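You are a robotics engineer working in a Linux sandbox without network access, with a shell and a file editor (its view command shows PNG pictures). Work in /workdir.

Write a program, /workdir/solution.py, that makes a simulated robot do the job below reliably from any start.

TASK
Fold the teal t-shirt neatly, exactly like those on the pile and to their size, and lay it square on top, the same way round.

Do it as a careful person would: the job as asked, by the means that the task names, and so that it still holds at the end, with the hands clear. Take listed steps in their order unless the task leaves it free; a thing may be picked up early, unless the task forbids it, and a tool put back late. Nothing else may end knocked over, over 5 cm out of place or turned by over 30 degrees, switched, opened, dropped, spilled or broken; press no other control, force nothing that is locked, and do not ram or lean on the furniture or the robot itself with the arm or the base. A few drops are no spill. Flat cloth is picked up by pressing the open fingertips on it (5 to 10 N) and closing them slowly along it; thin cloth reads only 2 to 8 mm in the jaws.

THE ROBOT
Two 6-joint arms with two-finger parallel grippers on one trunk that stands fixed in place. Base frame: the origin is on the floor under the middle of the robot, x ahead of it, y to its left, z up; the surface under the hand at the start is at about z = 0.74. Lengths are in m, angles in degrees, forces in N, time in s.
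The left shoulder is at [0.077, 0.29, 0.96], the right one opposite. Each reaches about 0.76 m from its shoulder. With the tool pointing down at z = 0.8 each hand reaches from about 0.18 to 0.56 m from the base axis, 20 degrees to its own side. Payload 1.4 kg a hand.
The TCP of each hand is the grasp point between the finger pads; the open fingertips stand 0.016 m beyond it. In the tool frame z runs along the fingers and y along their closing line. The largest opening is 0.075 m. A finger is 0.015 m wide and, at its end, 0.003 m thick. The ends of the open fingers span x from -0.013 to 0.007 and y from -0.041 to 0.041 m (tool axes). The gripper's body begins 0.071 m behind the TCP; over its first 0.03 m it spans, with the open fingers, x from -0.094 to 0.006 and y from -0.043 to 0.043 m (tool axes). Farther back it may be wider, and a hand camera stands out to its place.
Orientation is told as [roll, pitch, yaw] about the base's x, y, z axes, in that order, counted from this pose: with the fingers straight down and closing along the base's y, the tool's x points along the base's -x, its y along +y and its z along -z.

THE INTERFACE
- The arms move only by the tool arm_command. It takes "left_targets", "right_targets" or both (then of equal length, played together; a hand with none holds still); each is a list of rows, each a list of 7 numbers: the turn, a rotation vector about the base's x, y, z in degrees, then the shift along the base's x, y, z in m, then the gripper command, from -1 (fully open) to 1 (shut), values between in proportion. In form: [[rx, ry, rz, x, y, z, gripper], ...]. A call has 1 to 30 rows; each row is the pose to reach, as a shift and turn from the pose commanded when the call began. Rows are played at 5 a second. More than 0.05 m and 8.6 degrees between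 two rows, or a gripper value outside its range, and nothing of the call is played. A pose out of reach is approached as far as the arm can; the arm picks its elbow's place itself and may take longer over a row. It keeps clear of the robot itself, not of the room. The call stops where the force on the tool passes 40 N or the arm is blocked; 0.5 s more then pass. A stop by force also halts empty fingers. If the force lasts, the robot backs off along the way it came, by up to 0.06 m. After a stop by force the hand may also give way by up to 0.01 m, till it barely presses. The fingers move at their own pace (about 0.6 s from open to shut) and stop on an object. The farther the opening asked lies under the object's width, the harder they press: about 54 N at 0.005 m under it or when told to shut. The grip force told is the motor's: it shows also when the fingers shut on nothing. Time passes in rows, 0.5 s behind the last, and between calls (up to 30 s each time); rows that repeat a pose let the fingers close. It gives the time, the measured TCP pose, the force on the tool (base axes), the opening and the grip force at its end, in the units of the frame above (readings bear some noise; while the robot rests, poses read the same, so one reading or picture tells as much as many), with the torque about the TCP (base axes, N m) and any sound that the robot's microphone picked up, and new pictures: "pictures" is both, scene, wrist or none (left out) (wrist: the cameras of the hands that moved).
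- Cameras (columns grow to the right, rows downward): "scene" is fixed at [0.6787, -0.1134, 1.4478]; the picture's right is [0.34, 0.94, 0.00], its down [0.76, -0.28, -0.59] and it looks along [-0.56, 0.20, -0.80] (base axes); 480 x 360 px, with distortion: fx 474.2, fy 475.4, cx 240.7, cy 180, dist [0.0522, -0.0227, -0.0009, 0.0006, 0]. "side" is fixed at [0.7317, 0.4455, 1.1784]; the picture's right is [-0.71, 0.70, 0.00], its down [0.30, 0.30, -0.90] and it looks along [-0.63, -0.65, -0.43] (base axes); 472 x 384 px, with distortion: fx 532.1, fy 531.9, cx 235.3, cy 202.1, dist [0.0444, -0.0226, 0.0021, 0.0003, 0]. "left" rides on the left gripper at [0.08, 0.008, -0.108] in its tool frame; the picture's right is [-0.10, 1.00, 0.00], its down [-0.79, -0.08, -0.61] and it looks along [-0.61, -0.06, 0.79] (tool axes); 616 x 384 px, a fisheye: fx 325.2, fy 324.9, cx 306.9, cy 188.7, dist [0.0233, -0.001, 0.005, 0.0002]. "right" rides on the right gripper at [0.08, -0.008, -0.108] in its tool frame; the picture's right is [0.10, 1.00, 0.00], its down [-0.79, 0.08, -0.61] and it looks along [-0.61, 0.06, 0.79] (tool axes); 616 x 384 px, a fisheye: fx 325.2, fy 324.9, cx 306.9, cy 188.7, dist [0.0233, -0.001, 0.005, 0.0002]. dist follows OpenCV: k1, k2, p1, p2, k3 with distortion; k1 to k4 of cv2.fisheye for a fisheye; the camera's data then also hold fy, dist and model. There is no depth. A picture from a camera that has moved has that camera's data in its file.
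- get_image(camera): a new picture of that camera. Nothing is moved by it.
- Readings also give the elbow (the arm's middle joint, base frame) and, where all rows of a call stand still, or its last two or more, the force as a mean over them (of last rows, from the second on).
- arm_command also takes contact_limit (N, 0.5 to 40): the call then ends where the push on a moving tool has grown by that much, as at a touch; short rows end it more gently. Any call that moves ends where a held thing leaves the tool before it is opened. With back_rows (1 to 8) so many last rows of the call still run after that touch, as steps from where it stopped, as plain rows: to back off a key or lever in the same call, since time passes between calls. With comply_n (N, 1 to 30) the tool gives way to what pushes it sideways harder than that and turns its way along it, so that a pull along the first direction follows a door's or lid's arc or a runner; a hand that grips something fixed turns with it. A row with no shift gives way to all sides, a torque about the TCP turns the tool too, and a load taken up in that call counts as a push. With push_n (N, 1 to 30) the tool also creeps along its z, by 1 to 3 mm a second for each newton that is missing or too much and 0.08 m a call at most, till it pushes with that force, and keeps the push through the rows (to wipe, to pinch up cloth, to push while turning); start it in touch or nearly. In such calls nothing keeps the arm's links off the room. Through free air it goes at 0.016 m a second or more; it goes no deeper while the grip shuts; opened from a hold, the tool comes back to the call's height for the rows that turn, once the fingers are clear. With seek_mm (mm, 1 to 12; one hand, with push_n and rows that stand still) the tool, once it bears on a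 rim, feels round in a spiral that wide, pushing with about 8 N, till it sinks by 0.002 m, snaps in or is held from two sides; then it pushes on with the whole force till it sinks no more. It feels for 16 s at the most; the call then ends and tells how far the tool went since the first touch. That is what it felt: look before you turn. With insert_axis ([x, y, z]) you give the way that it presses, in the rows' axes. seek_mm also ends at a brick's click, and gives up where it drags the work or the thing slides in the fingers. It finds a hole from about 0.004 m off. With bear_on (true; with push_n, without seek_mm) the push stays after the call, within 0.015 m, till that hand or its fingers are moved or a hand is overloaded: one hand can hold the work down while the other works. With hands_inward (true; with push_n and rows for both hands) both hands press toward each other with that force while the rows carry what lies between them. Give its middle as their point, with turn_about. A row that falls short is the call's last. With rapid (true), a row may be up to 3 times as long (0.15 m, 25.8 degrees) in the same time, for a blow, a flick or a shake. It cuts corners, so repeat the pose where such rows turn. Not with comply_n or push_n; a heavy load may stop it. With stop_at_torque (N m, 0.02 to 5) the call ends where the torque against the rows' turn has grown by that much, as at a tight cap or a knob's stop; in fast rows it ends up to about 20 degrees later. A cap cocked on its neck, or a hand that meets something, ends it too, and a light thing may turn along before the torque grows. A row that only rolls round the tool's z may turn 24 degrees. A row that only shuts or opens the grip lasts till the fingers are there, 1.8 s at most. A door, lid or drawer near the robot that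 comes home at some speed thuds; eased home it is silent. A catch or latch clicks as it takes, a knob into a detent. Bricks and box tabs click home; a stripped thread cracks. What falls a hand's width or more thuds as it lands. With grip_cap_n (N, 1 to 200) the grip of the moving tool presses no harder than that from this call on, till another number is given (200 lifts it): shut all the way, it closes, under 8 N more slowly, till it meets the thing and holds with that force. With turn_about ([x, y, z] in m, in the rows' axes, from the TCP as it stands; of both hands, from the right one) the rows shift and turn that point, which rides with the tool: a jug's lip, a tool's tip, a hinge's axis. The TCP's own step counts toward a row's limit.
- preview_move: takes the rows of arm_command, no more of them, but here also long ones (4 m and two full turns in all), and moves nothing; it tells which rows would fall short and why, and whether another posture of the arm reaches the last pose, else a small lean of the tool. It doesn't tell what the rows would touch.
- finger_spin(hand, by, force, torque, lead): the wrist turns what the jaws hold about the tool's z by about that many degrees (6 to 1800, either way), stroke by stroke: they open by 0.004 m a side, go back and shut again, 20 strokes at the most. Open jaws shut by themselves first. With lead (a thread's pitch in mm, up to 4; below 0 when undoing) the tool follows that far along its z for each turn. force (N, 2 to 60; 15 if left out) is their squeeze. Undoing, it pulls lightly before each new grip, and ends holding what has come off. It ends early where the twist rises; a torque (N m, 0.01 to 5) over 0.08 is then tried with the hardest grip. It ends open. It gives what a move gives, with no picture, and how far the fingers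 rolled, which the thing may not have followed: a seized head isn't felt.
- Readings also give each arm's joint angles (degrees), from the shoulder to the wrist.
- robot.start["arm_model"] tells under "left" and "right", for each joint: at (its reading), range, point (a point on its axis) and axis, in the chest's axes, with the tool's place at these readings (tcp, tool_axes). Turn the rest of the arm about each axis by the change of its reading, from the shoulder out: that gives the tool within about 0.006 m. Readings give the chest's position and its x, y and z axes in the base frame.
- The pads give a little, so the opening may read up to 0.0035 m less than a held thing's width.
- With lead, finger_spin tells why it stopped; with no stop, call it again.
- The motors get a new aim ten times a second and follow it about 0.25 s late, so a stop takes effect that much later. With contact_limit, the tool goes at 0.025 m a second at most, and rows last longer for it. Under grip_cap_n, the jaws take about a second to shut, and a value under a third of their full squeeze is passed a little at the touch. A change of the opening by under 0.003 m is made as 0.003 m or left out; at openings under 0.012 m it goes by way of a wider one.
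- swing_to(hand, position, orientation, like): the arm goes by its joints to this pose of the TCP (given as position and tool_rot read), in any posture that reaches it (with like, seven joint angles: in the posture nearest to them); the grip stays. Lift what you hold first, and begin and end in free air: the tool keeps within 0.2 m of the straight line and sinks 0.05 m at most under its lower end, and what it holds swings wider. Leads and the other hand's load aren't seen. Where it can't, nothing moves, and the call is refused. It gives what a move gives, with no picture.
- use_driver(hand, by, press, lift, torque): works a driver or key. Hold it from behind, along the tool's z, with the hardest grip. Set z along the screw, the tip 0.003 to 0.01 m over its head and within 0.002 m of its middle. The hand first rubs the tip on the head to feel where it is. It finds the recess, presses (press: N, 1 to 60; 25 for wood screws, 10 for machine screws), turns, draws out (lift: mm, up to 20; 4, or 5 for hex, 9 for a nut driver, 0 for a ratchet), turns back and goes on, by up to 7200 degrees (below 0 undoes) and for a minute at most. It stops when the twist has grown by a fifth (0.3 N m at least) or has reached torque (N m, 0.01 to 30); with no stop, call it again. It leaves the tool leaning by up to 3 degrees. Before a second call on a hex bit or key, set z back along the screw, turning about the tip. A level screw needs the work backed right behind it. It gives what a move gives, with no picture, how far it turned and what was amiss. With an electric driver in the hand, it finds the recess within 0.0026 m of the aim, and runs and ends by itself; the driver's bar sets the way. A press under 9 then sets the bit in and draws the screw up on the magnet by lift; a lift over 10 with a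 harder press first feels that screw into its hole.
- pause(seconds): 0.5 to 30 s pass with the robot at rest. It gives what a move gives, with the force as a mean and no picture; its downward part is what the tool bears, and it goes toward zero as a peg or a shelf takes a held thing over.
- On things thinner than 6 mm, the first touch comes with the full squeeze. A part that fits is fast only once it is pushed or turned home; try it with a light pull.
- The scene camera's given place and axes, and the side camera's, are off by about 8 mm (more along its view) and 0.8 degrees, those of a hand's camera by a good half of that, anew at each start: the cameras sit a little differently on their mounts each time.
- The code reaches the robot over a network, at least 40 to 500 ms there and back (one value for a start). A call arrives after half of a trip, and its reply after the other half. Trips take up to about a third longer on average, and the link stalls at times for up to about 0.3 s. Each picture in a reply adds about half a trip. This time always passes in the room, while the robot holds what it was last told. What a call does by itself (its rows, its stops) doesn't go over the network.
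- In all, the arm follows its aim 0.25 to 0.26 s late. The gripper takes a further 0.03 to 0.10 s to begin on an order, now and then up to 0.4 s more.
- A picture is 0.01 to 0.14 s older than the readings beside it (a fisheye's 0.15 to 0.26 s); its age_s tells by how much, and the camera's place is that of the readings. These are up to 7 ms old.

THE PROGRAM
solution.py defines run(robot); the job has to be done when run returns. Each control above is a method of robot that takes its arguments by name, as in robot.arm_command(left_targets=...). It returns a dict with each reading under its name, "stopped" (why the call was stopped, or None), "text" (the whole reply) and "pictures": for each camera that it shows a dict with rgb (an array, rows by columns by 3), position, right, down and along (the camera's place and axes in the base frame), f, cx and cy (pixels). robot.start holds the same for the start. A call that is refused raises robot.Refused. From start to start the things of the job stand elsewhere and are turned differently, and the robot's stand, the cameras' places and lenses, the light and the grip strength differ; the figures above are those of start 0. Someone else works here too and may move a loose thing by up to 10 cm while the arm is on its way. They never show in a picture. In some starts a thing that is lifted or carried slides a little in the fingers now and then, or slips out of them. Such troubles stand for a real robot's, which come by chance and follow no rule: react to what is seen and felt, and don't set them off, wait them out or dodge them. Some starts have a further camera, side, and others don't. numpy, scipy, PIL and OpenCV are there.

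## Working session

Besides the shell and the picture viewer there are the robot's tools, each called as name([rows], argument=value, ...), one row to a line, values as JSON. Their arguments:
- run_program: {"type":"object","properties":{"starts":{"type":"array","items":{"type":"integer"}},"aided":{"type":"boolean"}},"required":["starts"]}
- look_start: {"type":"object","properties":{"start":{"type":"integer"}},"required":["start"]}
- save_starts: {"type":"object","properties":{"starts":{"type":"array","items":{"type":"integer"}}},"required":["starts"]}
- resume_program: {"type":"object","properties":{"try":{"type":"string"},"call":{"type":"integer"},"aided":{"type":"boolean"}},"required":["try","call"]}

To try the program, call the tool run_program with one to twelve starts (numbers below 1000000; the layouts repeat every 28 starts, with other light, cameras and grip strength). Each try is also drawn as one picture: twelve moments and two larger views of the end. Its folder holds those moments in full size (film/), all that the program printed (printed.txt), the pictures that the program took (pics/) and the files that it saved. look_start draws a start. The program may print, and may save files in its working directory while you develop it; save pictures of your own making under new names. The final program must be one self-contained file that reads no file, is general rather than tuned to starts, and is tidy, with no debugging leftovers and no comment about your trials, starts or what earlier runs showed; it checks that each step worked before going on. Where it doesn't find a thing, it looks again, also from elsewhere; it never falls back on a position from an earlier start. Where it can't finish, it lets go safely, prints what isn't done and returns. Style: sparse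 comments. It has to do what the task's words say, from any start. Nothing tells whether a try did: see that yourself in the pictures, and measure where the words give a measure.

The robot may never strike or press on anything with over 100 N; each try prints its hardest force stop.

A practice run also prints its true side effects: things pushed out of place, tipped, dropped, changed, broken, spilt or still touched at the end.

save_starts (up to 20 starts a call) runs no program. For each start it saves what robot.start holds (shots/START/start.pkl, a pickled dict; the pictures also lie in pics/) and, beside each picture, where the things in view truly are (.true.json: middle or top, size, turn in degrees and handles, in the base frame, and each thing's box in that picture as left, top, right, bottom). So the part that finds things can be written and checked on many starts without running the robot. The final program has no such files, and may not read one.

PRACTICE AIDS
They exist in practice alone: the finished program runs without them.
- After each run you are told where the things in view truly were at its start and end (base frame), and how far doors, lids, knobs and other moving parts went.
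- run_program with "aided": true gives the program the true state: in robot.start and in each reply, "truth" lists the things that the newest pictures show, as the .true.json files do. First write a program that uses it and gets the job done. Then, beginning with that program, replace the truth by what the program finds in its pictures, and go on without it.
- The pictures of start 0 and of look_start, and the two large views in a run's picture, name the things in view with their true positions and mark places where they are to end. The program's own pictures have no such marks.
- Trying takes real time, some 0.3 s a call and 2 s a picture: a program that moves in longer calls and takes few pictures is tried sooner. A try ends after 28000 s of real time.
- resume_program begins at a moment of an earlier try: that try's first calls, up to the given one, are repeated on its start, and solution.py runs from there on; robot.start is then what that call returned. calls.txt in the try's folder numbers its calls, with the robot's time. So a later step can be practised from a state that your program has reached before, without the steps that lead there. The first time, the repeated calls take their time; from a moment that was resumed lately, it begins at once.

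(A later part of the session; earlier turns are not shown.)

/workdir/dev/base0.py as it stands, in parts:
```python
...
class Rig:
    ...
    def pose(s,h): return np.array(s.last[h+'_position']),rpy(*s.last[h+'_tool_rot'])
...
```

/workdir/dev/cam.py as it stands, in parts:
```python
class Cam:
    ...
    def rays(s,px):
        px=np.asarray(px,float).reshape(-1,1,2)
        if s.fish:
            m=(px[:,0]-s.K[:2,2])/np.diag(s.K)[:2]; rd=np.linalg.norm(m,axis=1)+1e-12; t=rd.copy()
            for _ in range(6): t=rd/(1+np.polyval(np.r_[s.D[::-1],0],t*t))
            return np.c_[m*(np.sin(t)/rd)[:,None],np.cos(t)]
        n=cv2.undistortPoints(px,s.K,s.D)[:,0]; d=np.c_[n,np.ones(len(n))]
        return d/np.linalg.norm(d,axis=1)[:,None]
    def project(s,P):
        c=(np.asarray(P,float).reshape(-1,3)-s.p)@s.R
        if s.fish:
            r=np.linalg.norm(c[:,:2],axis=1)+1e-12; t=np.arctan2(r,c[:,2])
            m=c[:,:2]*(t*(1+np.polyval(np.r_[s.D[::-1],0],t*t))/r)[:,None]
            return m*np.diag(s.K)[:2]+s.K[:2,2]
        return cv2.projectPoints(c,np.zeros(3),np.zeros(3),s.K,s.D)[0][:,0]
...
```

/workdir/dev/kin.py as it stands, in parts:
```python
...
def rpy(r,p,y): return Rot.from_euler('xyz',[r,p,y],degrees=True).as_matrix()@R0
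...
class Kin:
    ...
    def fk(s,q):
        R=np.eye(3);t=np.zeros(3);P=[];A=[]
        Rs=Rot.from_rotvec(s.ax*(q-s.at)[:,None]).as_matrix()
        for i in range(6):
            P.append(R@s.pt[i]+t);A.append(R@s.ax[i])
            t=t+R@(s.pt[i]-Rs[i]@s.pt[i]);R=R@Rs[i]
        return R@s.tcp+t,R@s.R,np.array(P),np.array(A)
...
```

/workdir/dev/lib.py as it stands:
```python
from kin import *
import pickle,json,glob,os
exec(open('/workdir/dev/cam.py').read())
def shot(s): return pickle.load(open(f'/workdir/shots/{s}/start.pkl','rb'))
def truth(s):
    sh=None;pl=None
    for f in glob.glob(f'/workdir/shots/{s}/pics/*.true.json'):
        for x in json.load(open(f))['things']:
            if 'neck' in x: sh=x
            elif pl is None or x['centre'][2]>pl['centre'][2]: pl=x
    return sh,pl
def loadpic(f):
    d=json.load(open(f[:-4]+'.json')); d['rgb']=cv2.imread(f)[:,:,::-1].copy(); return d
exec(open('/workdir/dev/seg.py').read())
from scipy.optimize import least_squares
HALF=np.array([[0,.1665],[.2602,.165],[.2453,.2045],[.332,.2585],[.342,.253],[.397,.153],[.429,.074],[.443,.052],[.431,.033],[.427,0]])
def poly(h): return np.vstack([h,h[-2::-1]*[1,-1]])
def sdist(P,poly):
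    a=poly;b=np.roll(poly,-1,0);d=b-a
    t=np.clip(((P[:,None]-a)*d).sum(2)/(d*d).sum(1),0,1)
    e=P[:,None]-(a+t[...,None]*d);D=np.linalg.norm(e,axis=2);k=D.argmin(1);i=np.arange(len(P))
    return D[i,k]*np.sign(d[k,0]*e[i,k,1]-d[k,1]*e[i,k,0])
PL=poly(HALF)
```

```bash
cd /workdir/dev; cat > t5.py <<'E'
from lib import *
np.set_printoptions(suppress=True,linewidth=200,precision=1)
ims=[];rows={'left':[],'right':[]}
for s in range(28):
    st=shot(s)
    for h in ('left','right'):
        cam=Cam(st['pictures'][h]);tcp=np.array(st[h+'_position']);Rt=rpy(*st[h+'_tool_rot'])
        V=cv2.GaussianBlur(cam.rgb.max(2).astype(np.float32),(0,0),0.7);out=[]
        for sg in (-1,1):
            u,v=cam.project(tcp+Rt@[0.003,sg*0.039,0.016])[0].astype(int)
            win=V[v-35:v+45,u-35:u+35]
            lo=np.percentile(win,5);bg=np.percentile(win[:10],30)
            m=(win<(lo+bg)/2).astype(np.uint8)
            n,lab,stt,_=cv2.connectedComponentsWithStats(m)
            k=np.bincount(lab[-1][lab[-1]>0],minlength=2).argmax();ys,xs=np.nonzero(lab==k)
            top=ys.min();tip=np.array([xs[ys<=top+2].mean()+u-35,top+v-35-0.5])
            d=Rt.T@cam.R@cam.rays(tip)[0];c=Rt.T@(cam.p-tcp);P=c+d*(0.016-c[2])/d[2];out+=list(P[:2]*1e3)
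            if s<6:
                im=cv2.resize(cam.rgb[v-35:v+45,u-35:u+35,::-1],None,fx=3,fy=3,interpolation=cv2.INTER_CUBIC);cv2.circle(im,tuple(np.int32((tip-[u-35,v-35]+.5)*3)),2,(0,0,255),-1);ims.append(im)
        rows[h].append(out+list(c*1e3)+[cam.K[0,0],st[h+'_gripper_width']*1e3])
for h in rows:
    a=np.array(rows[h]);print(h,np.median(a,0),a.std(0),'sep',np.median(a[:,3]-a[:,1]),(a[:,3]-a[:,1]).std());print(a[:6])
cv2.imwrite('/tmp/g.png',np.vstack([np.hstack(ims[i:i+8]) for i in (0,8,16)]))
E
python3 t5.py
```

```text
left [   4.9  -40.9    4.9   39.3   79.7    7.4 -108.4  325.2   75. ] [2.9 3.2 3.  3.2 0.9 0.8 0.2 0.  0.1] sep 79.63367755290591 2.853522294022937
[[   1.5  -40.7    1.    36.2   78.3    7.3 -108.8  325.2   75. ]
 [   7.3  -44.7    6.6   34.4   80.8    8.2 -108.4  325.2   75.1]
 [   4.   -39.1    2.8   41.6   78.7    6.9 -108.5  325.2   75. ]
 [   5.9  -46.3    6.5   30.9   78.9    6.9 -108.2  325.2   75. ]
 [   5.8  -38.1    5.7   41.    79.7    6.9 -108.3  325.2   75.1]
 [   3.5  -41.5    3.7   37.2   79.7    6.9 -108.3  325.2   75.1]]
right [   4.5  -40.5    3.5   40.2   79.5   -7.5 -107.5  325.2   75. ] [5.8 4.8 4.3 3.7 0.9 0.8 0.2 0.  0.1] sep 80.59981244045932 4.9140272642654255
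[[  11.1  -42.7   10.6   39.2   80.7   -6.6 -107.6  325.2   75. ]
 [   2.5  -44.9    2.1   36.8   79.1   -8.7 -107.6  325.2   75.1]
 [  -1.1  -42.3   -1.7   42.8   79.9   -6.6 -107.5  325.2   75. ]
 [   0.9  -35.1    1.    49.    79.6   -6.9 -107.6  325.2   75. ]
 [   8.7  -42.8    8.6   37.    79.4   -7.  -107.5  325.2   75.1]
 [   2.3  -42.2    2.2   37.3   79.    -6.9 -107.7  325.2   75.1]]
```

View /tmp/g.png

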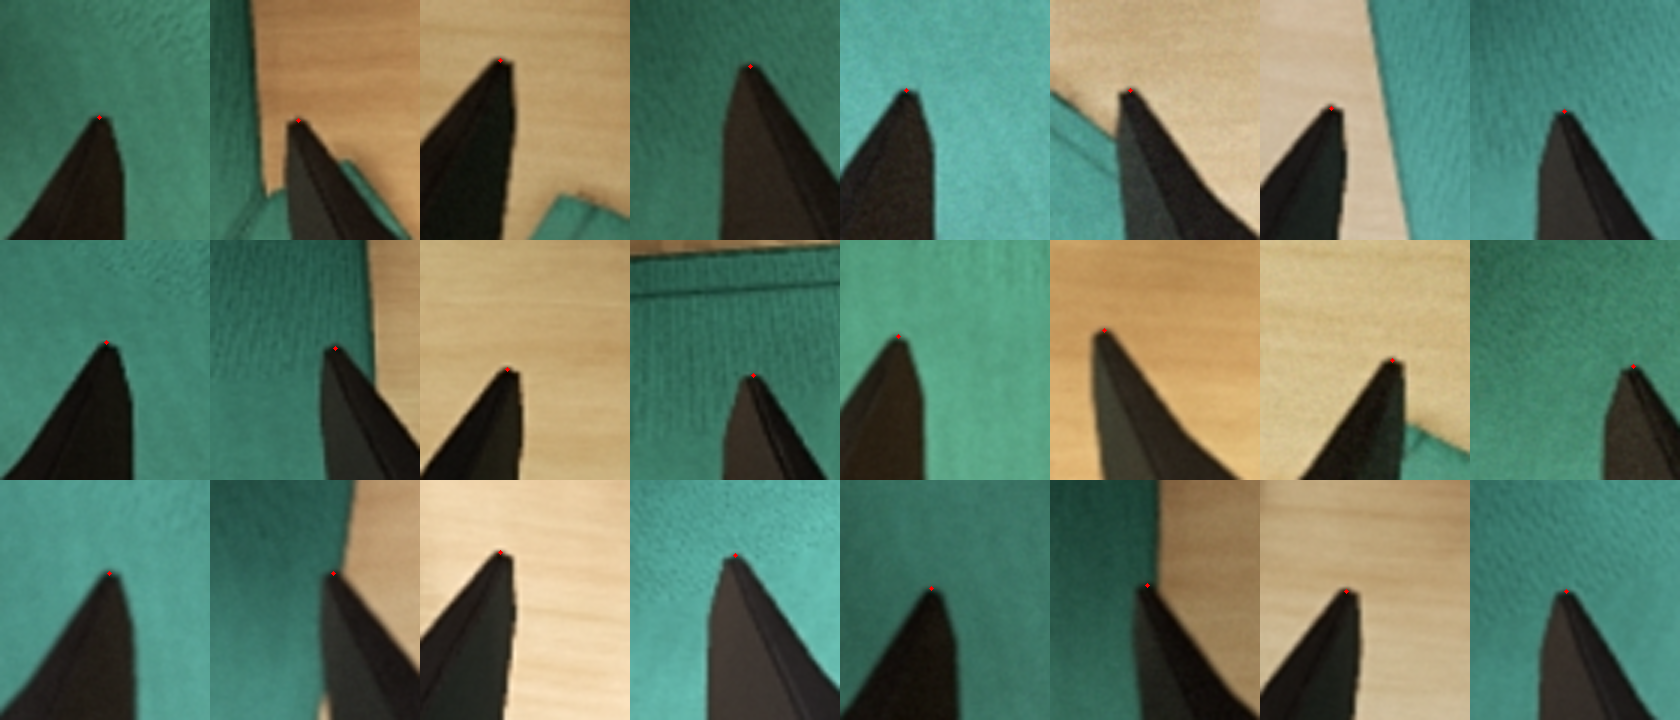

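```bash
cd /workdir/dev; cat > t6.py <<'E'
from lib import *
np.set_printoptions(suppress=True,linewidth=200,precision=2)
for s in (0,21):
    log=pickle.load(open(f'../runs/006_start{s}/log.pkl','rb'));st=log[0]
    for h in ('left','right'):
        K=Kin(st['arm_model'][h],np.array(st['chest position']));A=[]
        for r in log:
            if h not in (r.get('pictures') or {}): continue
            cam=Cam(r['pictures'][h]);tcp=np.array(r[h+'_position']);Rt=rpy(*r[h+'_tool_rot'])
            q=np.radians(r[h+'_joint angles'])[[0,1,3,4,5,6]];pp,RR,P,_=K.fk(q)
            A.append(np.r_[Rt.T@(cam.p-tcp)*1e3,Rot.from_matrix(Rt.T@cam.R).as_euler('xyz',degrees=True),RR.T@(cam.p-pp)*1e3,Rot.from_matrix(RR.T@cam.R).as_euler('xyz',degrees=True),Rot.from_matrix(RR.T@Rt).as_rotvec(degrees=True)])
        A=np.array(A);print(s,h,A.mean(0),'\n   ',A.std(0),'\n',A[:3])
E
python3 t6.py
```

```text
0 left [  78.73    8.51 -108.08  -37.73   -0.02   95.68   78.69    8.3  -108.01  -37.71   -0.04   95.69    0.02    0.02    0.02] 
    [0.59 0.93 0.44 0.03 0.04 0.03 0.53 0.84 0.37 0.05 0.05 0.04 0.05 0.04 0.05] 
 [[  78.28    7.33 -108.77  -37.74    0.     95.65   78.24    7.42 -108.59  -37.74    0.05   95.75   -0.05   -0.      0.1 ]
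 [  79.25    9.63 -108.72  -37.72   -0.03   95.71   79.36    9.29 -108.21  -37.72   -0.05   95.7     0.02    0.     -0.02]
 [  78.45    7.19 -108.09  -37.73    0.04   95.65   78.15    7.05 -108.22  -37.71    0.01   95.63    0.03    0.03   -0.03]]
0 right [  79.69   -6.86 -107.55  -37.73    0.01   84.49   79.74   -6.87 -107.54  -37.74    0.01   84.49   -0.     -0.01   -0.01] 
    [1.09 0.53 0.21 0.03 0.03 0.03 1.13 0.45 0.18 0.04 0.05 0.03 0.06 0.05 0.05] 
 [[  80.73   -6.63 -107.62  -37.68    0.     84.48   80.63   -7.07 -107.24  -37.72   -0.04   84.48    0.03   -0.04   -0.  ]
 [  81.07   -7.84 -107.29  -37.75    0.02   84.52   81.25   -7.71 -107.4   -37.78    0.04   84.52   -0.03   -0.03   -0.01]
 [  81.28   -7.76 -107.5   -37.75    0.     84.51   81.4    -7.74 -107.8   -37.72    0.08   84.48   -0.07    0.04   -0.02]]
21 left [  78.79    8.02 -107.98  -37.77   -0.04   95.54   78.82    8.24 -107.97  -37.81   -0.03   95.53   -0.01   -0.04   -0.01] 
    [0.37 0.85 0.33 0.04 0.03 0.03 0.44 0.77 0.38 0.04 0.05 0.03 0.05 0.04 0.04] 
 [[  78.78    7.09 -108.41  -37.76   -0.03   95.55   78.85    7.41 -108.69  -37.79   -0.06   95.55    0.04   -0.03    0.  ]
 [  79.14    8.83 -108.42  -37.8    -0.01   95.51   79.47    9.18 -108.27  -37.84    0.07   95.5    -0.08   -0.05   -0.01]
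 [  78.83    6.9  -108.14  -37.69   -0.06   95.59   78.73    7.05 -108.15  -37.75   -0.11   95.6     0.05   -0.06    0.01]]
21 right [  79.4    -7.16 -107.42  -37.72   -0.02   84.36   79.3    -7.05 -107.34  -37.72   -0.02   84.38    0.01    0.      0.03] 
    [0.84 0.55 0.2  0.04 0.05 0.02 0.94 0.7  0.27 0.05 0.05 0.04 0.05 0.05 0.05] 
 [[  80.03   -6.91 -107.59  -37.68   -0.01   84.34   80.16   -6.42 -107.74  -37.68   -0.02   84.45    0.      0.      0.11]
 [  80.95   -7.44 -107.25  -37.77   -0.1    84.37   80.87   -7.03 -106.94  -37.77   -0.06   84.45   -0.05    0.      0.08]
 [  81.04   -7.41 -107.22  -37.81   -0.03   84.34   81.12   -7.06 -107.24  -37.81   -0.07   84.36    0.04   -0.01    0.02]]
```

```bash
cd /workdir/dev; cat > core.py <<'E'
"""Fold the teal t-shirt like those on the pile and lay it on top of them."""
import cv2
import numpy as np
from scipy.optimize import least_squares
from scipy.spatial.transform import Rotation

HANDS = ("left", "right")
SIDE = {"left": 1, "right": -1}
UP = np.array([0.0, 0.0, 1.0])
TOOL_DOWN = np.diag([-1.0, 1.0, -1.0])
TABLE = 0.74
CLOTH = TABLE + 0.002
TIP = 0.016
FULL_OPENING = 0.075
JOINTS = [0, 1, 3, 4, 5, 6]
JOINT_STIFFNESS = np.array([80.0, 80.0, 80.0, 10.0, 10.0, 10.0])

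# The shirt's left half: u runs from the hem to the collar, v to the left.
HALF_PATTERN = np.array([[0, .1665], [.260, .165], [.245, .2045], [.332, .2585], [.342, .253],
                         [.397, .153], [.429, .074], [.443, .052], [.431, .033], [.427, 0]])
PATTERN = np.vstack([HALF_PATTERN, HALF_PATTERN[-2::-1] * [1, -1]])


class Unfinished(Exception):
    pass


# ---------------------------------------------------------------- geometry

def turn(vector):
    return Rotation.from_rotvec(vector).as_matrix()


def turn_vector(matrix):
    return Rotation.from_matrix(matrix).as_rotvec()


def orientation(roll, pitch, yaw):
    return Rotation.from_euler("xyz", [roll, pitch, yaw], degrees=True).as_matrix() @ TOOL_DOWN


def wrap(angle):
    return (angle + np.pi) % (2 * np.pi) - np.pi


def nearest_edge(points, polygon):
    """Signed distance to a clockwise polygon (outside positive) and the outward normal there."""
    step = np.roll(polygon, -1, 0) - polygon
    rel = points[:, None] - polygon
    along = np.clip((rel * step).sum(2) / (step * step).sum(1), 0, 1)
    off = rel - along[..., None] * step
    k = np.linalg.norm(off, axis=2).argmin(1)
    off, step = off[np.arange(len(points)), k], step[k]
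    normal = np.c_[-step[:, 1], step[:, 0]] / np.linalg.norm(step, axis=1)[:, None]
    return np.linalg.norm(off, axis=1) * np.sign((off * normal).sum(1)), normal


class Frame:
    """A place and heading on the table."""

    def __init__(self, x, y, angle):
        self.origin, self.angle = np.array([x, y, 0.0]), angle
        self.axes = turn(angle * UP)

    def at(self, u, v, z=TABLE):
        return self.origin + self.axes @ [u, v, z]

    def world(self, local):
        return np.asarray(local) @ self.axes[:2, :2].T + self.origin[:2]

    def local(self, points):
        return (np.asarray(points)[..., :2] - self.origin[:2]) @ self.axes[:2, :2]

    def moved(self, u, v, angle=0.0):
        return Frame(*self.at(u, v)[:2], self.angle + angle)

    def tool(self, yaw=0.0, lean=0.0, roll=0.0):
        """Tool orientation in degrees: lean is about the closing line, roll about the finger's width."""
        return self.axes @ orientation(roll, -lean, yaw)

    def gap(self, other, points):
        return np.linalg.norm(self.world(points) - other.world(points), axis=1).max()


# ---------------------------------------------------------------- arms

class Arm:
    """Kinematics of one arm, as its motors read and as it truly stands."""

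    # Joint offsets, shift of the base, turn and shift of the camera on its mount.
    SPREAD = np.array([.012, .02, .02, .05, .04, .05] + [.015] * 3 + [.008] * 3 + [.004] * 3)

    def __init__(self, start, hand):
        model, chest = start["arm_model"][hand], np.array(start["chest position"])
        self.hand = hand
        self.home = np.radians(model["at"])[JOINTS]
        self.range = np.radians(model["range"])[JOINTS]
        self.points = np.array(model["point"])[JOINTS] + chest
        self.axes = np.array(model["axis"], float)[JOINTS]
        self.axes /= np.linalg.norm(self.axes, axis=1)[:, None]
        self.tcp = np.array(model["tcp"]) + chest
        self.tool = Rotation.from_matrix(np.array(model["tool_axes"]).T).as_matrix()
        self.errors = np.zeros(15)
        picture = start["pictures"][hand]
        position, axes = self.forward(self.joints(start))[:2]
        self.mount = axes.T @ (picture["position"] - position), axes.T @ picture_axes(picture)

    def joints(self, reply):
        return np.radians(reply[self.hand + "_joint angles"])[JOINTS]

    def forward(self, q):
        """TCP, tool axes and Jacobian for joint angles."""
        axes, shift, points, directions = np.eye(3), np.zeros(3), [], []
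        for point, axis, step in zip(self.points, self.axes, turn(self.axes * (q - self.home)[:, None])):
            points.append(axes @ point + shift)
            directions.append(axes @ axis)
            shift, axes = shift + axes @ (point - step @ point), axes @ step
        tcp = axes @ self.tcp + shift
        return tcp, axes @ self.tool, np.vstack([np.cross(directions, tcp - points).T, np.transpose(directions)])

    def true_pose(self, q, errors=None):
        errors = self.errors if errors is None else errors
        position, axes, _ = self.forward(q + errors[:6])
        return position + errors[6:9], axes

    def true_mount(self, errors):
        return self.mount[0] + errors[12:15], turn(errors[9:12]) @ self.mount[1]

    def camera(self, q, errors=None):
        errors = self.errors if errors is None else errors
        position, axes = self.true_pose(q, errors)
        shift, tilt = self.true_mount(errors)
        return position + axes @ shift, axes @ tilt

    def solve(self, position, axes, q=None):
        """Joint readings at which the tool truly has this pose, and by how much it falls short."""
        if q is None:
            out = position - self.points[0]
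            q = np.array([np.arctan2(out[1], out[0]) * self.axes[0, 2], 0.4, 1.7, 0.7, np.pi / 2, 0])
        weight = np.array([1, 1, 1, .2, .2, .2])
        for _ in range(40):
            here, facing, jacobian = self.forward(q + self.errors[:6])
            miss = weight * np.r_[position - here - self.errors[6:9], turn_vector(axes @ facing.T)]
            if np.linalg.norm(miss) < 2e-4:
                break
            jacobian = jacobian * weight[:, None]
            step = np.linalg.solve(jacobian.T @ jacobian + 1e-4 * np.eye(6), jacobian.T @ miss)
            q = np.clip(q + step * min(1, 0.4 / np.abs(step).max()), *self.range.T)
        return q, np.linalg.norm(miss)

    def reaches(self, position, axes, elbow=22):
        q, miss = self.solve(position, axes)
        room = np.minimum(q - self.range[:, 0], self.range[:, 1] - q).min()
        return miss < 1e-3 and room > 0.04 and q[2] > np.radians(elbow)


# ---------------------------------------------------------------- pictures

def picture_axes(picture):
    return Rotation.from_matrix(np.array([picture[k] for k in ("right", "down", "along")]).T).as_matrix()


class View:
    """A hand camera's picture with the camera's true pose."""

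    def __init__(self, reply, arm):
        picture = reply["pictures"][arm.hand]
        self.arm, self.q, self.rgb = arm, arm.joints(reply), picture["rgb"]
        self.focal = np.array([picture["f"], picture["fy"]])
        self.centre = np.array([picture["cx"], picture["cy"]])
        self.lens = np.r_[np.asarray(picture["dist"])[::-1], 1]
        self.position, self.axes = arm.camera(self.q)
        r, g, b = np.moveaxis(cv2.GaussianBlur(self.rgb.astype(np.float32), (0, 0), 0.8), 2, 0)
        self.teal = (g - r > 0.16 * (g + r) + 3) & (g > 0.85 * b)
        self.wood = (r - b > 0.07 * (r + b)) & (r > g) & (r > 75)
        self.rim = self.rays(self.rim_pixels())

    def rays(self, pixels):
        m = (pixels - self.centre) / self.focal
        radius = np.linalg.norm(m, axis=1) + 1e-12
        angle = radius
        for _ in range(6):
            angle = radius / np.polyval(self.lens, angle ** 2)
        return np.c_[m * (np.sin(angle) / radius)[:, None], np.cos(angle)]

    def pixels(self, local):
        radius = np.linalg.norm(local[..., :2], axis=-1) + 1e-12
        angle = np.arctan2(radius, local[..., 2])
        return local[..., :2] * (angle * np.polyval(self.lens, angle ** 2) / radius)[..., None] * self.focal + self.centre

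    def sample(self, image, points):
        """An image's values at a grid of points in the room; 0 out of sight."""
        pixels = self.pixels((points - self.position) @ self.axes).astype(np.float32)
        return cv2.remap(image.astype(np.float32), pixels[..., 0], pixels[..., 1], cv2.INTER_LINEAR)

    def rim_at(self, z):
        """Where the rays along the cloth's rim meet a level, and how far off that is."""
        rays = self.rim @ self.axes.T
        rays = rays[rays[:, 2] < -0.2]
        reach = (z - self.position[2]) / rays[:, 2]
        return self.position + rays * reach[:, None], reach

    def rim_pixels(self):
        """Sub-pixel points where teal cloth borders on the wooden table."""
        mask = cv2.morphologyEx(self.teal.astype(np.uint8), cv2.MORPH_OPEN, np.ones((3, 3), np.uint8))
        contours = [c[:, 0] for c in cv2.findContours(mask, cv2.RETR_EXTERNAL, cv2.CHAIN_APPROX_NONE)[0] if len(c) > 60]
        if not contours:
            return np.zeros((0, 2))
        points = np.vstack(contours)[::3]
        soft = cv2.GaussianBlur(mask.astype(np.float32), (0, 0), 2.0)
        outward = -np.stack([cv2.Sobel(soft, cv2.CV_32F, *d)[points[:, 1], points[:, 0]] for d in ((1, 0), (0, 1))], 1)
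        outward /= np.linalg.norm(outward, axis=1)[:, None] + 1e-9
        steps = np.arange(-3, 6.01, 0.5)
        lines = (points[:, None] + steps[:, None] * outward[:, None]).astype(np.float32)

        def across(image):
            return cv2.remap(image.astype(np.float32), lines[..., 0], lines[..., 1], cv2.INTER_LINEAR)

        good = (across(self.wood)[:, -4:].min(1) > 0.5) & (across(self.teal)[:, 0] > 0.5)
        red = across(cv2.GaussianBlur(self.rgb[..., 0].astype(np.float32), (0, 0), 0.6))
        low, high = red[:, :3].mean(1, keepdims=True), red[:, -4:].mean(1, keepdims=True)
        edge = steps[-1] + 0.25 - 0.5 * np.clip((red - low) / np.maximum(high - low, 10), 0, 1).sum(1)
        return (points + edge[:, None] * outward)[good]

    def fingertips(self):
        """Pairs of an open fingertip's place in the tool frame and the ray on which it is seen."""
        light = cv2.GaussianBlur(self.rgb.max(2).astype(np.float32), (0, 0), 0.7)
        found = []
        for y in (-0.040, 0.040):
            tip = np.array([0.0045, y, TIP])
            column, row = self.pixels((tip - self.arm.mount[0]) @ self.arm.mount[1]).astype(int) - 40
            window = light[row:row + 90, column:column + 80]
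            dark, behind = np.percentile(window, 5), np.percentile(window[:10], 30)
            labels = cv2.connectedComponents((window < (dark + behind) / 2).astype(np.uint8))[1]
            rows, columns = np.nonzero(labels == np.bincount(labels[-1][labels[-1] > 0], minlength=2).argmax())
            if behind > 2 * dark and len(rows) and rows.min() > 3:
                pixel = [columns[rows <= rows.min() + 2].mean() + column, rows.min() + row - 0.5]
                found.append((tip, self.rays(np.array([pixel]))[0]))
        return found


def table_grid(step, z):
    x, y = np.meshgrid(np.arange(0.0, 1.0, step), np.arange(-0.85, 0.7, step), indexing="ij")
    return np.dstack([x, y, np.full_like(x, z)])


def find_shape(views, polygon, angles, z=CLOTH):
    """The frame in which a polygon best covers teal with bare table round it, and a score up to 1."""
    step, size = 0.006, 57
    grid = table_grid(step, z)
    teal, wood = (sum(v.sample(getattr(v, kind), grid) for v in views) for kind in ("teal", "wood"))
    evidence = np.pad((teal - wood) / np.maximum(teal + wood, 1), size).astype(np.float32)
    middle = (polygon.min(0) + polygon.max(0)) / 2
    best = (-np.inf, None)
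    for angle in angles:
        corners = Frame(0, 0, angle).world(polygon - middle) / step + size
        inside = cv2.fillPoly(np.zeros((2 * size + 1,) * 2, np.uint8), [np.int32(corners[:, ::-1].round())], 1)
        kernel = 2.0 * inside - cv2.dilate(inside, cv2.getStructuringElement(cv2.MORPH_ELLIPSE, (11, 11)))
        scores = cv2.matchTemplate(evidence, kernel.astype(np.float32), cv2.TM_CCORR) / np.abs(kernel).sum()
        i, j = np.unravel_index(scores.argmax(), scores.shape)
        if scores[i, j] > best[0]:
            best = (scores[i, j], Frame(*grid[i, j, :2], angle).moved(*-middle))
    return best[1], best[0]


def fit_shape(views, outline, frame, sizes=(), slack=(), z=CLOTH):
    """Fits a frame and the sizes of outline(*sizes) to the rims in view; also gives the rim in that frame."""
    points, reach = (np.concatenate(part) for part in zip(*(v.rim_at(z) for v in views)))
    near = np.abs(nearest_edge(frame.local(points), outline(*sizes))[0]) < 0.05
    points, noise = points[near], 0.001 + 0.004 * reach[near]
    if len(points) < 40:
        return None

    def misses(x):
        off = nearest_edge(Frame(*x[:3]).local(points), outline(*x[3:]))[0]
        return np.r_[off / noise, (x[3:] - sizes) / slack]

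    x = np.r_[frame.origin[:2], frame.angle, sizes]
    for scale in (5, 1.5):
        x = least_squares(misses, x, loss="cauchy", f_scale=scale, x_scale=0.01, max_nfev=25).x
    return Frame(*x[:3]), x[3:], Frame(*x[:3]).local(points)


# ---------------------------------------------------------------- calibration on the flat shirt

def camera_over_shirt(view, shirt):
    """The camera's pose in the shirt's frame from the outline alone, with its weight; None if too little fits."""
    position, axes = shirt.axes.T @ (view.position - shirt.origin), shirt.axes.T @ view.axes
    prior, drift = np.diag([1 / .06 ** 2] * 3 + [1 / .04 ** 2] * 3), np.zeros(6)
    for scale in np.r_[np.geomspace(0.04, 0.003, 14), [0.003] * 4]:
        rays = view.rim @ axes.T
        rays = rays[rays[:, 2] < -0.15]
        if len(rays) < 50:
            return None
        reach = (CLOTH - position[2]) / rays[:, 2]
        off, normal = nearest_edge((position + rays * reach[:, None])[:, :2], PATTERN)
        slope = np.c_[normal, -(normal * rays[:, :2]).sum(1) / rays[:, 2]]
        gain = 1 / (reach * np.linalg.norm(slope, axis=1))
        jacobian = np.c_[np.cross(rays, slope) * reach[:, None], slope] * gain[:, None]
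        off = off * gain
        weight = 1 / (1 + (off / scale) ** 2) ** 2 / scale ** 2
        information = jacobian.T @ (jacobian * weight[:, None])
        step = -np.linalg.solve(information + prior, jacobian.T @ (off * weight) + prior @ drift)
        position, axes, drift = position + step[3:], turn(step[:3]) @ axes, drift + step
    if (np.abs(off) < 0.004).sum() < max(50, 0.35 * len(off)):
        return None
    spread = np.linalg.inv(information + 0.01 * prior) + np.diag([.003 ** 2] * 3 + [.001 ** 2] * 3)
    return position, axes, np.linalg.cholesky(np.linalg.inv(spread)).T


def calibrate(arms, sightings, shirts):
    """Fits both arms' errors to sightings (view, number of the shirt's place, camera pose); gives the places."""
    tips = [(view.arm.hand, *pair) for view, _, _ in sightings for pair in view.fingertips()]

    def misses(x):
        errors = dict(zip(HANDS, x[:30].reshape(2, 15)))
        frames = [Frame(*place) for place in x[30:].reshape(-1, 3)]
        parts = []
        for view, k, (position, axes, weight) in sightings:
            here, facing = view.arm.camera(view.q, errors[view.arm.hand])
            back = frames[k].axes.T
            parts.append(weight @ np.r_[turn_vector(back @ facing @ axes.T), back @ (here - frames[k].origin) - position])
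        mounts = {hand: arms[hand].true_mount(errors[hand]) for hand in HANDS}
        for hand, tip, ray in tips:
            parts.append(np.cross(mounts[hand][1] @ ray, tip - mounts[hand][0]) / 0.001)
        return np.concatenate(parts + [errors[hand] / Arm.SPREAD for hand in HANDS])

    x = np.r_[arms["left"].errors, arms["right"].errors, np.ravel([[*s.origin[:2], s.angle] for s in shirts])]
    fit = least_squares(misses, x, loss="soft_l1", f_scale=2.0, x_scale=0.01, max_nfev=15)
    for hand, errors in zip(HANDS, fit.x[:30].reshape(2, 15)):
        arms[hand].errors = errors
    worst = np.linalg.norm(fit.fun[:6 * len(sightings)].reshape(-1, 6), axis=1)
    return [Frame(*place) for place in fit.x[30:].reshape(-1, 3)], worst
E
cat > t7.py <<'E'
import pickle,time,json,glob
from core import *
from lib import truth,shot
np.set_printoptions(suppress=True,linewidth=200,precision=1)
def tframe(sh):
    c=np.array(sh['own_corners'])[:,:2];o=(c[0]+c[1])/2;ax=np.array(sh['neck'][:2])-o
    return Frame(*o,np.arctan2(ax[1],ax[0]))
if __name__=='__main__':
  for s in (0,13,21):
    log=pickle.load(open(f'../runs/006_start{s}/log.pkl','rb'));st=log[0];T=tframe(truth(s)[0])
    arms={h:Arm(st,h) for h in HANDS}
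    t=time.time()
    V={h:[View(r,arms[h]) for r in log if h in (r.get('pictures') or {})] for h in HANDS}
    f,score=find_shape([V[h][0] for h in HANDS],PATTERN,np.radians(np.arange(-180,180,6)))
    print(s,'score',score,f.gap(T,PATTERN),time.time()-t)
    S={h:[(v,0,camera_over_shirt(v,f)) for v in V[h]] for h in HANDS}
    print([sum(x[2] is None for x in S[h]) for h in HANDS]);S={h:[x for x in S[h] if x[2]] for h in HANDS}
    for n in (4,6,17):
        for h in HANDS: arms[h].errors=np.zeros(15)
        t=time.time();(g,),w=calibrate(arms,S['left'][:n]+S['right'][:n],[f])
        print(' n',n,'gap %.4f'%g.gap(T,PATTERN),'t %.1f'%(time.time()-t),'worst',w.max())
        for h in HANDS:
            E=[]
            for v,_,(p,R,W) in S[h]:
                a,b=v.arm.camera(v.q);tcp=v.arm.true_pose(v.q)[0];loc=b.T@(tcp-a)
                E.append(np.r_[np.degrees(turn_vector(g.axes.T@b@R.T)),1e3*(g.axes.T@(tcp-g.origin)-(p+R@loc))])
            E=np.array(E);e=arms[h].errors;print('    ',h,np.median(np.abs(E),0)*1.48,np.abs(E).max(0),np.degrees(e[:6]),e[6:9]*1e3,np.degrees(e[9:12]),e[12:]*1e3)
E
python3 t7.py
```

```text
0 score 0.874018718234461 0.026857802249026428 0.2762274742126465
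[0, 0]
 n 4 gap 0.0103 t 0.7 worst 2.9820033436875386
     left [0.3 0.2 0.4 1.2 2.  1.5] [ 0.8  1.   0.5 10.6  4.4  3.2] [-0.  -0.   0.5 -0.6 -2.4 -1. ] [-2.5  2.2 -3.3] [-0.3 -0.2 -0.2] [ 5.7  1.5 -3.5]
     right [0.4 0.3 0.2 2.9 2.8 2.5] [0.9 1.2 0.7 7.5 4.7 5.3] [-0.1  0.2  0.5  1.8 -0.3 -0.6] [ 2.5 -2.2 -2.4] [-0.  -0.6 -0.2] [-6.3  2.1  2.6]
 n 6 gap 0.0085 t 0.9 worst 3.5098740940682216
     left [0.3 0.1 0.4 0.7 2.1 1.1] [ 0.5  0.9  0.4 11.1  4.8  2.1] [-0.3  0.5  0.2 -0.8 -2.4 -1.7] [-2.7  1.2 -1.1] [-0.3 -0.2 -0.4] [ 5.7  1.3 -3.6]
     right [0.4 0.3 0.2 3.1 2.5 2.5] [0.7 0.8 0.8 6.9 5.5 4.6] [-0.4  0.2  0.6  1.5 -0.4 -0.7] [ 2.7 -1.2 -2.7] [ 0.2 -0.6 -0.3] [-6.3  2.6  2.3]
 n 17 gap 0.0076 t 2.2 worst 5.587725660847829
     left [0.2 0.1 0.3 0.8 2.  1.2] [ 0.5  1.   0.5 10.6  4.5  2.1] [-0.4  0.4  0.4 -0.7 -2.4 -1.6] [-3.8 -0.8 -0.8] [-0.2 -0.2 -0.5] [ 5.8  1.2 -3.6]
     right [0.2 0.2 0.2 2.7 2.5 1.9] [0.7 0.6 0.8 6.2 3.3 3.7] [-0.5 -0.3  1.4  1.3 -0.7 -1.2] [ 3.8  0.8 -2.7] [ 0.5 -0.5 -0.2] [-6.9  3.3  3.1]
13 score 0.7638596754807693 0.03912835724106712 0.2728579044342041
[0, 0]
 n 4 gap 0.0152 t 0.6 worst 2.8258008413095874
     left [0.2 0.1 0.2 0.7 1.7 1.9] [0.5 0.3 0.4 5.4 2.3 2.7] [-0.   0.   0.6  0.4 -0.3  0. ] [-7.3  1.6 -2.6] [-0.5 -0.2 -0.2] [3.6 2.7 0.7]
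     right [0.4 0.2 0.3 2.6 2.8 1.4] [0.9 0.7 0.4 5.3 5.8 3.9] [-0.2  0.2 -0.1  5.2 -2.1 -3.7] [ 7.3 -1.6 -7.6] [ 0.3 -1.1 -0.2] [ 1.9 -2.9 -2. ]
 n 6 gap 0.0153 t 1.0 worst 3.6808004566838846
     left [0.2 0.2 0.2 0.8 1.7 0.8] [0.4 0.2 0.4 5.6 2.8 3.4] [-0.1  0.4  0.1  0.6 -0.3 -0.3] [-8.5  0.6 -1.8] [-0.5 -0.2 -0.3] [3.5 2.6 1. ]
     right [0.2 0.3 0.2 2.4 2.7 1.9] [0.7 0.8 0.3 6.3 5.7 3.8] [-0.3  0.2 -0.2  5.4 -1.9 -3.7] [ 8.5 -0.6 -8.1] [ 0.2 -1.  -0.2] [ 1.9 -3.4 -2.4]
 n 17 gap 0.0139 t 2.2 worst 5.125818491870682
     left [0.2 0.2 0.3 1.  1.7 0.8] [0.4 0.3 0.3 4.7 2.  3.4] [-0.1  0.4  0.2  0.6 -0.2 -0. ] [-9.6 -0.2 -1. ] [-0.5 -0.3 -0.4] [3.2 2.5 1.4]
     right [0.1 0.4 0.2 2.7 1.6 2.4] [0.6 0.7 0.3 4.6 5.1 3.1] [-0.3 -0.5  0.7  5.1 -2.  -3.8] [ 9.6  0.2 -9.4] [ 0.4 -0.8 -0.4] [ 1.1 -3.  -2.3]
21 score 0.8233775120957607 0.022274960198863082 0.2676873207092285
[0, 0]
 n 4 gap 0.0061 t 0.6 worst 3.394729769074384
     left [0.2 0.1 0.2 1.  1.6 1.6] [0.5 0.3 0.4 3.2 4.6 2.7] [-0.3  0.1  0.1 -2.4 -2.6 -0.2] [-7.1  1.5 -1.3] [-0.  -0.3 -0.2] [0.5 2.1 1.7]
     right [0.2 0.2 0.3 2.  1.2 1.8] [0.5 0.5 0.6 4.4 6.2 4.6] [-0.5  0.4 -0.1  2.  -0.2 -1.2] [ 7.1 -1.5 -3. ] [-0.3 -0.4 -0. ] [ 3.3 -4.2  0.5]
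 n 6 gap 0.0068 t 1.1 worst 3.6597653150633085
     left [0.2 0.1 0.2 0.9 1.5 1. ] [0.5 0.3 0.4 3.1 4.4 3.2] [-0.3  0.3 -0.1 -2.5 -2.6 -0.3] [-7.5  1.2 -0.3] [-0.1 -0.3 -0.2] [0.5 2.  1.7]
     right [0.2 0.2 0.2 1.9 1.3 1.6] [0.4 0.6 0.5 4.5 6.  4.5] [-0.5  0.5  0.   1.9 -0.1 -1.1] [ 7.5 -1.2 -2.2] [-0.3 -0.4 -0. ] [ 3.2 -4.3  0.4]
 n 17 gap 0.0072 t 2.7 worst 4.911679658729294
     left [0.2 0.1 0.2 1.3 1.6 0.8] [0.4 0.3 0.4 2.9 4.2 3. ] [-0.3  0.5 -0.1 -2.6 -2.5 -0.3] [-8.8  0.3  1.2] [ 0.  -0.4 -0.2] [0.6 2.1 2.1]
     right [0.1 0.3 0.2 1.4 1.8 1.9] [0.3 0.4 0.5 5.2 5.3 3.7] [-0.6 -0.2  0.7  1.8 -0.2 -1.3] [ 8.8 -0.3 -4.2] [-0.1 -0.3  0.1] [ 2.8 -3.7  0.4]
```

```bash
cd /workdir/dev; cat > motion.py <<'E'


# ---------------------------------------------------------------- motion

class Aim:
    """Where the middle between the fingertips is to be, with the opening and the downward press."""

    def __init__(self, tip, axes, opening=FULL_OPENING, press=0.0):
        self.tip, self.axes, self.opening, self.press = np.asarray(tip, float), axes, opening, press

    @property
    def tcp(self):
        return self.tip - TIP * self.axes[:, 2]

    def but(self, shift=0.0, **changes):
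        aim = Aim(**{**vars(self), **changes})
        aim.tip = aim.tip + shift
        return aim

    def toward(self, other, t):
        axes = turn(t * turn_vector(other.axes @ self.axes.T)) @ self.axes
        return Aim(self.tip + t * (other.tip - self.tip), axes,
                   self.opening + t * (other.opening - self.opening), self.press + t * (other.press - self.press))


class Robot:
    """Moves the hands to true poses and keeps track of what they were last told."""

    def __init__(self, robot):
        self.robot, self.reply = robot, robot.start
        self.arms = {hand: Arm(robot.start, hand) for hand in HANDS}
        self.told, self.aims = {}, {}
        self.trim = {hand: np.zeros(3) for hand in HANDS}
        for hand in HANDS:
            self.forget(hand)

    def where(self, hand):
        arm = self.arms[hand]
        position, axes = arm.true_pose(arm.joints(self.reply))
        return Aim(position + TIP * axes[:, 2], axes, self.opening(hand))

    def opening(self, hand):
        return self.reply[hand + "_gripper_width"]

    def forget(self, hand):
        """Takes the hand's reading for its command, where that has become unknown."""
        arm = self.arms[hand]
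        self.told[hand] = arm.joints(self.reply)
        self.aims[hand] = self.where(hand).but(opening=self.aims[hand].opening if hand in self.aims else self.opening(hand))

    def joints_for(self, hand, aim, near):
        arm = self.arms[hand]
        q, miss = arm.solve(aim.tcp + self.trim[hand], aim.axes, near)
        if miss > 0.01:
            raise Unfinished(f"the {hand} hand cannot reach {aim.tip.round(2)}")
        return q - aim.press * arm.forward(q)[2][2] / JOINT_STIFFNESS

    def steps(self, legs, pace):
        """Cuts legs, each {hand: aim} with an optional least number of rows, into joint angles and openings."""
        hands = [hand for hand in HANDS if any(hand in leg for leg in legs)]
        aims, rows = dict(self.aims), {hand: [] for hand in hands}
        for leg in legs:
            goals = {hand: leg.get(hand, aims[hand]) for hand in hands}
            count = leg.get("rows", 1)
            for hand, goal in goals.items():
                count = max(count, np.linalg.norm(goal.tcp - aims[hand].tcp) / pace,
                            np.linalg.norm(turn_vector(goal.axes @ aims[hand].axes.T)) / np.radians(7.5))
            count = int(np.ceil(count))
            for hand, goal in goals.items():
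                for i in range(1, count + 1):
                    aim = aims[hand].toward(goal, i / count)
                    near = rows[hand][-1][0] if rows[hand] else self.told[hand]
                    rows[hand].append((self.joints_for(hand, aim, near), aim))
            aims.update(goals)
        return rows

    def targets(self, rows):
        targets = {}
        for hand, path in rows.items():
            origin, axes, _ = self.arms[hand].forward(self.told[hand])
            targets[hand + "_targets"] = lines = []
            for q, aim in path:
                position, facing, _ = self.arms[hand].forward(q)
                grip = np.clip(1 - 2 * aim.opening / FULL_OPENING, -1, 1)
                lines.append([*np.degrees(turn_vector(facing @ axes.T)).tolist(), *(position - origin).tolist(), float(grip)])
        return targets

    def move(self, *legs, pace=0.04, look=False):
        """Plays the legs; False if the robot stopped or fell short on the way."""
        rows = self.steps(legs, pace)
        total = len(next(iter(rows.values())))
        size = int(np.ceil(total / np.ceil(total / 30)))
        for first in range(0, total, size):
            part = {hand: path[first:first + size] for hand, path in rows.items()}
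            pictures = {"pictures": "wrist"} if look and first + size >= total else {}
            self.reply = self.robot.arm_command(**self.targets(part), **pictures)
            short = [hand for hand in part if f"{hand} hand out of reach" in self.reply["text"]]
            for hand, path in part.items():
                self.told[hand], self.aims[hand] = path[-1]
                if self.reply["stopped"] or hand in short:
                    self.forget(hand)
            if self.reply["stopped"] or short:
                return False
        return True

    def look(self, *legs, pace=0.04):
        """Moves, comes to rest and gives the views of the hands that moved."""
        if not self.move(*legs, {"rows": 2}, pace=pace, look=True):
            return []
        return [View(self.reply, self.arms[hand]) for hand in HANDS if hand in self.reply["pictures"]]
E
cat > devlog.py <<'E'


import time as _time, pickle as _pickle
class Logged:
    def __init__(s,robot):
        s.r=robot;s.start=robot.start;s.Refused=robot.Refused;s.log=[('start',{},robot.start)];s.f=open('trace.txt','w');s.n=0
    def say(s,*a): print(*a,file=s.f,flush=True)
    def __getattr__(s,name):
        def call(**kw):
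            t=_time.time();r=getattr(s.r,name)(**kw);s.n+=1;s.log.append((name,kw,r))
            line='#%d %s t=%s wall %.0f %s'%(s.n,name,r.get('t'),_time.time()-t,r.get('stopped') or '')
            for h in HANDS:
                if h+'_targets' in kw and name=='arm_command':
                    line+=' | %s n%d %s F%s w%.1f g%.0f'%(h[0],len(kw[h+'_targets']),np.round(r[h+'_position'],3).tolist(),np.round(r[h+'_contact_force']).astype(int).tolist(),r[h+'_gripper_width']*1e3,r[h+'_grip_force'])
            for l in r['text'].split('\n'):
                k=l.split(':')[0]
                if not any(k.endswith(x) for x in ('position','tool_rot','force','torque','width','angles','elbow','axes','z of')) and k!='t': line+='\n      ! '+l[:250]
            s.say(line);return r
        return call
    def truth(s):
        for _,_,r in s.log[::-1]:
            for t in r.get('truth') or []:
                if t['name']=='teal t-shirt': return t
    def save(s): _pickle.dump(s.log,open('log.pkl','wb'))
def layout(robot):
    c=[t for t in robot.start['truth'] if t['name']=='teal t-shirt'][0]['centre'][:2]
    L=[[0.448,0.027],[0.503,0.077],[0.555,0.153],[0.432,0.071],[0.507,0.106],[0.485,0.113],[0.513,-0.094],[0.464,0.094],[0.537,0.097],[0.464,0.131],[0.484,0.074],[0.457,0.138],[0.48,-0.055],[0.474,0.005],[0.477,-0.042],[0.476,0.078],[0.574,0.123],[0.448,0.002],[0.487,0.001],[0.486,-0.007],[0.458,0.11],[0.516,0.046],[0.519,0.052],[0.537,0.06],[0.49,0.125],[0.423,-0.094],[0.44,0.122],[0.494,-0.035]]
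    return int(np.linalg.norm(np.array(L)-c,axis=1).argmin())
E
cat > survey.py <<'E'


# ---------------------------------------------------------------- looking

def facing(hand, x, y, z, target, lean=0.0, twist=0.0):
    """A pose on the hand's own side from which its camera faces a point."""
    tip = np.array([x, SIDE[hand] * y, z])
    heading = np.arctan2(*(target[:2] - tip[:2])[::-1]) + SIDE[hand] * np.radians(twist)
    out = tip - [0.06, SIDE[hand] * 0.3, z]
    return Aim(tip, turn(np.radians(lean) * np.cross(out, UP) / np.linalg.norm(out)) @ turn(heading * UP) @ TOOL_DOWN)


SURVEY = [(0.27, 0.14, 0.98, 0, 0), (0.30, 0.11, 0.86, 0, 10), (0.40, 0.27, 0.90, 0, 0), (0.55, 0.24, 0.90, 25, 0), (0.27, 0.20, 0.90, 18, -15)]


def survey(robot):
    """Finds the flat shirt and calibrates both arms on its outline."""
    views = [View(robot.reply, arm) for arm in robot.arms.values()]
    shirt, score = find_shape(views, PATTERN, np.radians(np.arange(-180, 180, 6)))
    sightings = []
    for x, y, z, lean, twist in SURVEY:
        views += robot.look({hand: facing(hand, x, y, z, shirt.at(0.2, 0), lean, twist) for hand in HANDS})
    sightings = [(v, 0, camera_over_shirt(v, shirt)) for v in views]
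    (shirt,), worst = calibrate(robot.arms, [s for s in sightings if s[2]], [shirt])
    robot.robot.say('calib', len(views), worst.round(1))
    return shirt
E
cat > e2.py <<'E'


def run(raw):
    raw=Logged(raw);np.set_printoptions(suppress=True,linewidth=200,precision=4)
    try: experiment(raw)
    finally: raw.save()
def experiment(raw):
    force,rows,ds={13:(6,4,(.012,.02,.03)),19:(3,4,(.012,.02,.03)),21:(9,8,(.012,.02,.03)),22:(6,1,(.016,.025,.04))}[layout(raw)]
    robot=Robot(raw);shirt=survey(robot)
    for u,d in zip((0.06,0.13,0.2),ds):
        gap=0.010
        def aims(h,z,**k):
            return Aim(shirt.at(u,SIDE[h]*(0.166+(gap-d)/2),z),shirt.tool(0,10 if u>0.15 else 0),d+gap).but(**k)
        views=robot.look({h:aims(h,TABLE+0.05) for h in HANDS})
        new=fit_shape(views,lambda:PATTERN,shirt)[0];raw.say('moved',new.gap(shirt,PATTERN));shirt=new
        robot.look({h:aims(h,TABLE+0.01) for h in HANDS},{**{h:aims(h,TABLE+0.001,press=force) for h in HANDS},'rows':2})
        raw.say('tips',[shirt.local(robot.where(h).tip) for h in HANDS],[robot.where(h).tip[2] for h in HANDS])
        shut={h:aims(h,TABLE+0.001,press=force,opening=0,shift=-SIDE[h]*shirt.axes[:,1]*(d+gap-0.005)/2) for h in HANDS}
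        robot.look({**shut,'rows':rows},{'rows':2})
        robot.look({h:shut[h].but(press=0,shift=UP*0.025-SIDE[h]*shirt.axes[:,1]*0.012) for h in HANDS},pace=0.02)
        raw.say('held',d,[robot.opening(h) for h in HANDS],raw.truth())
        robot.move({h:shut[h].but(press=0,shift=UP*0.005) for h in HANDS},{'rows':1},{h:shut[h].but(press=0,shift=UP*0.005,opening=0.03) for h in HANDS},{h:shut[h].but(press=0,shift=UP*0.05,opening=0.03) for h in HANDS},pace=0.02)
    robot.look({h:facing(h,0.27,0.14,0.9,shirt.at(0.2,0)) for h in HANDS})
E
cat core.py motion.py survey.py devlog.py e2.py > ../solution.py
```

```text
(no output)
```

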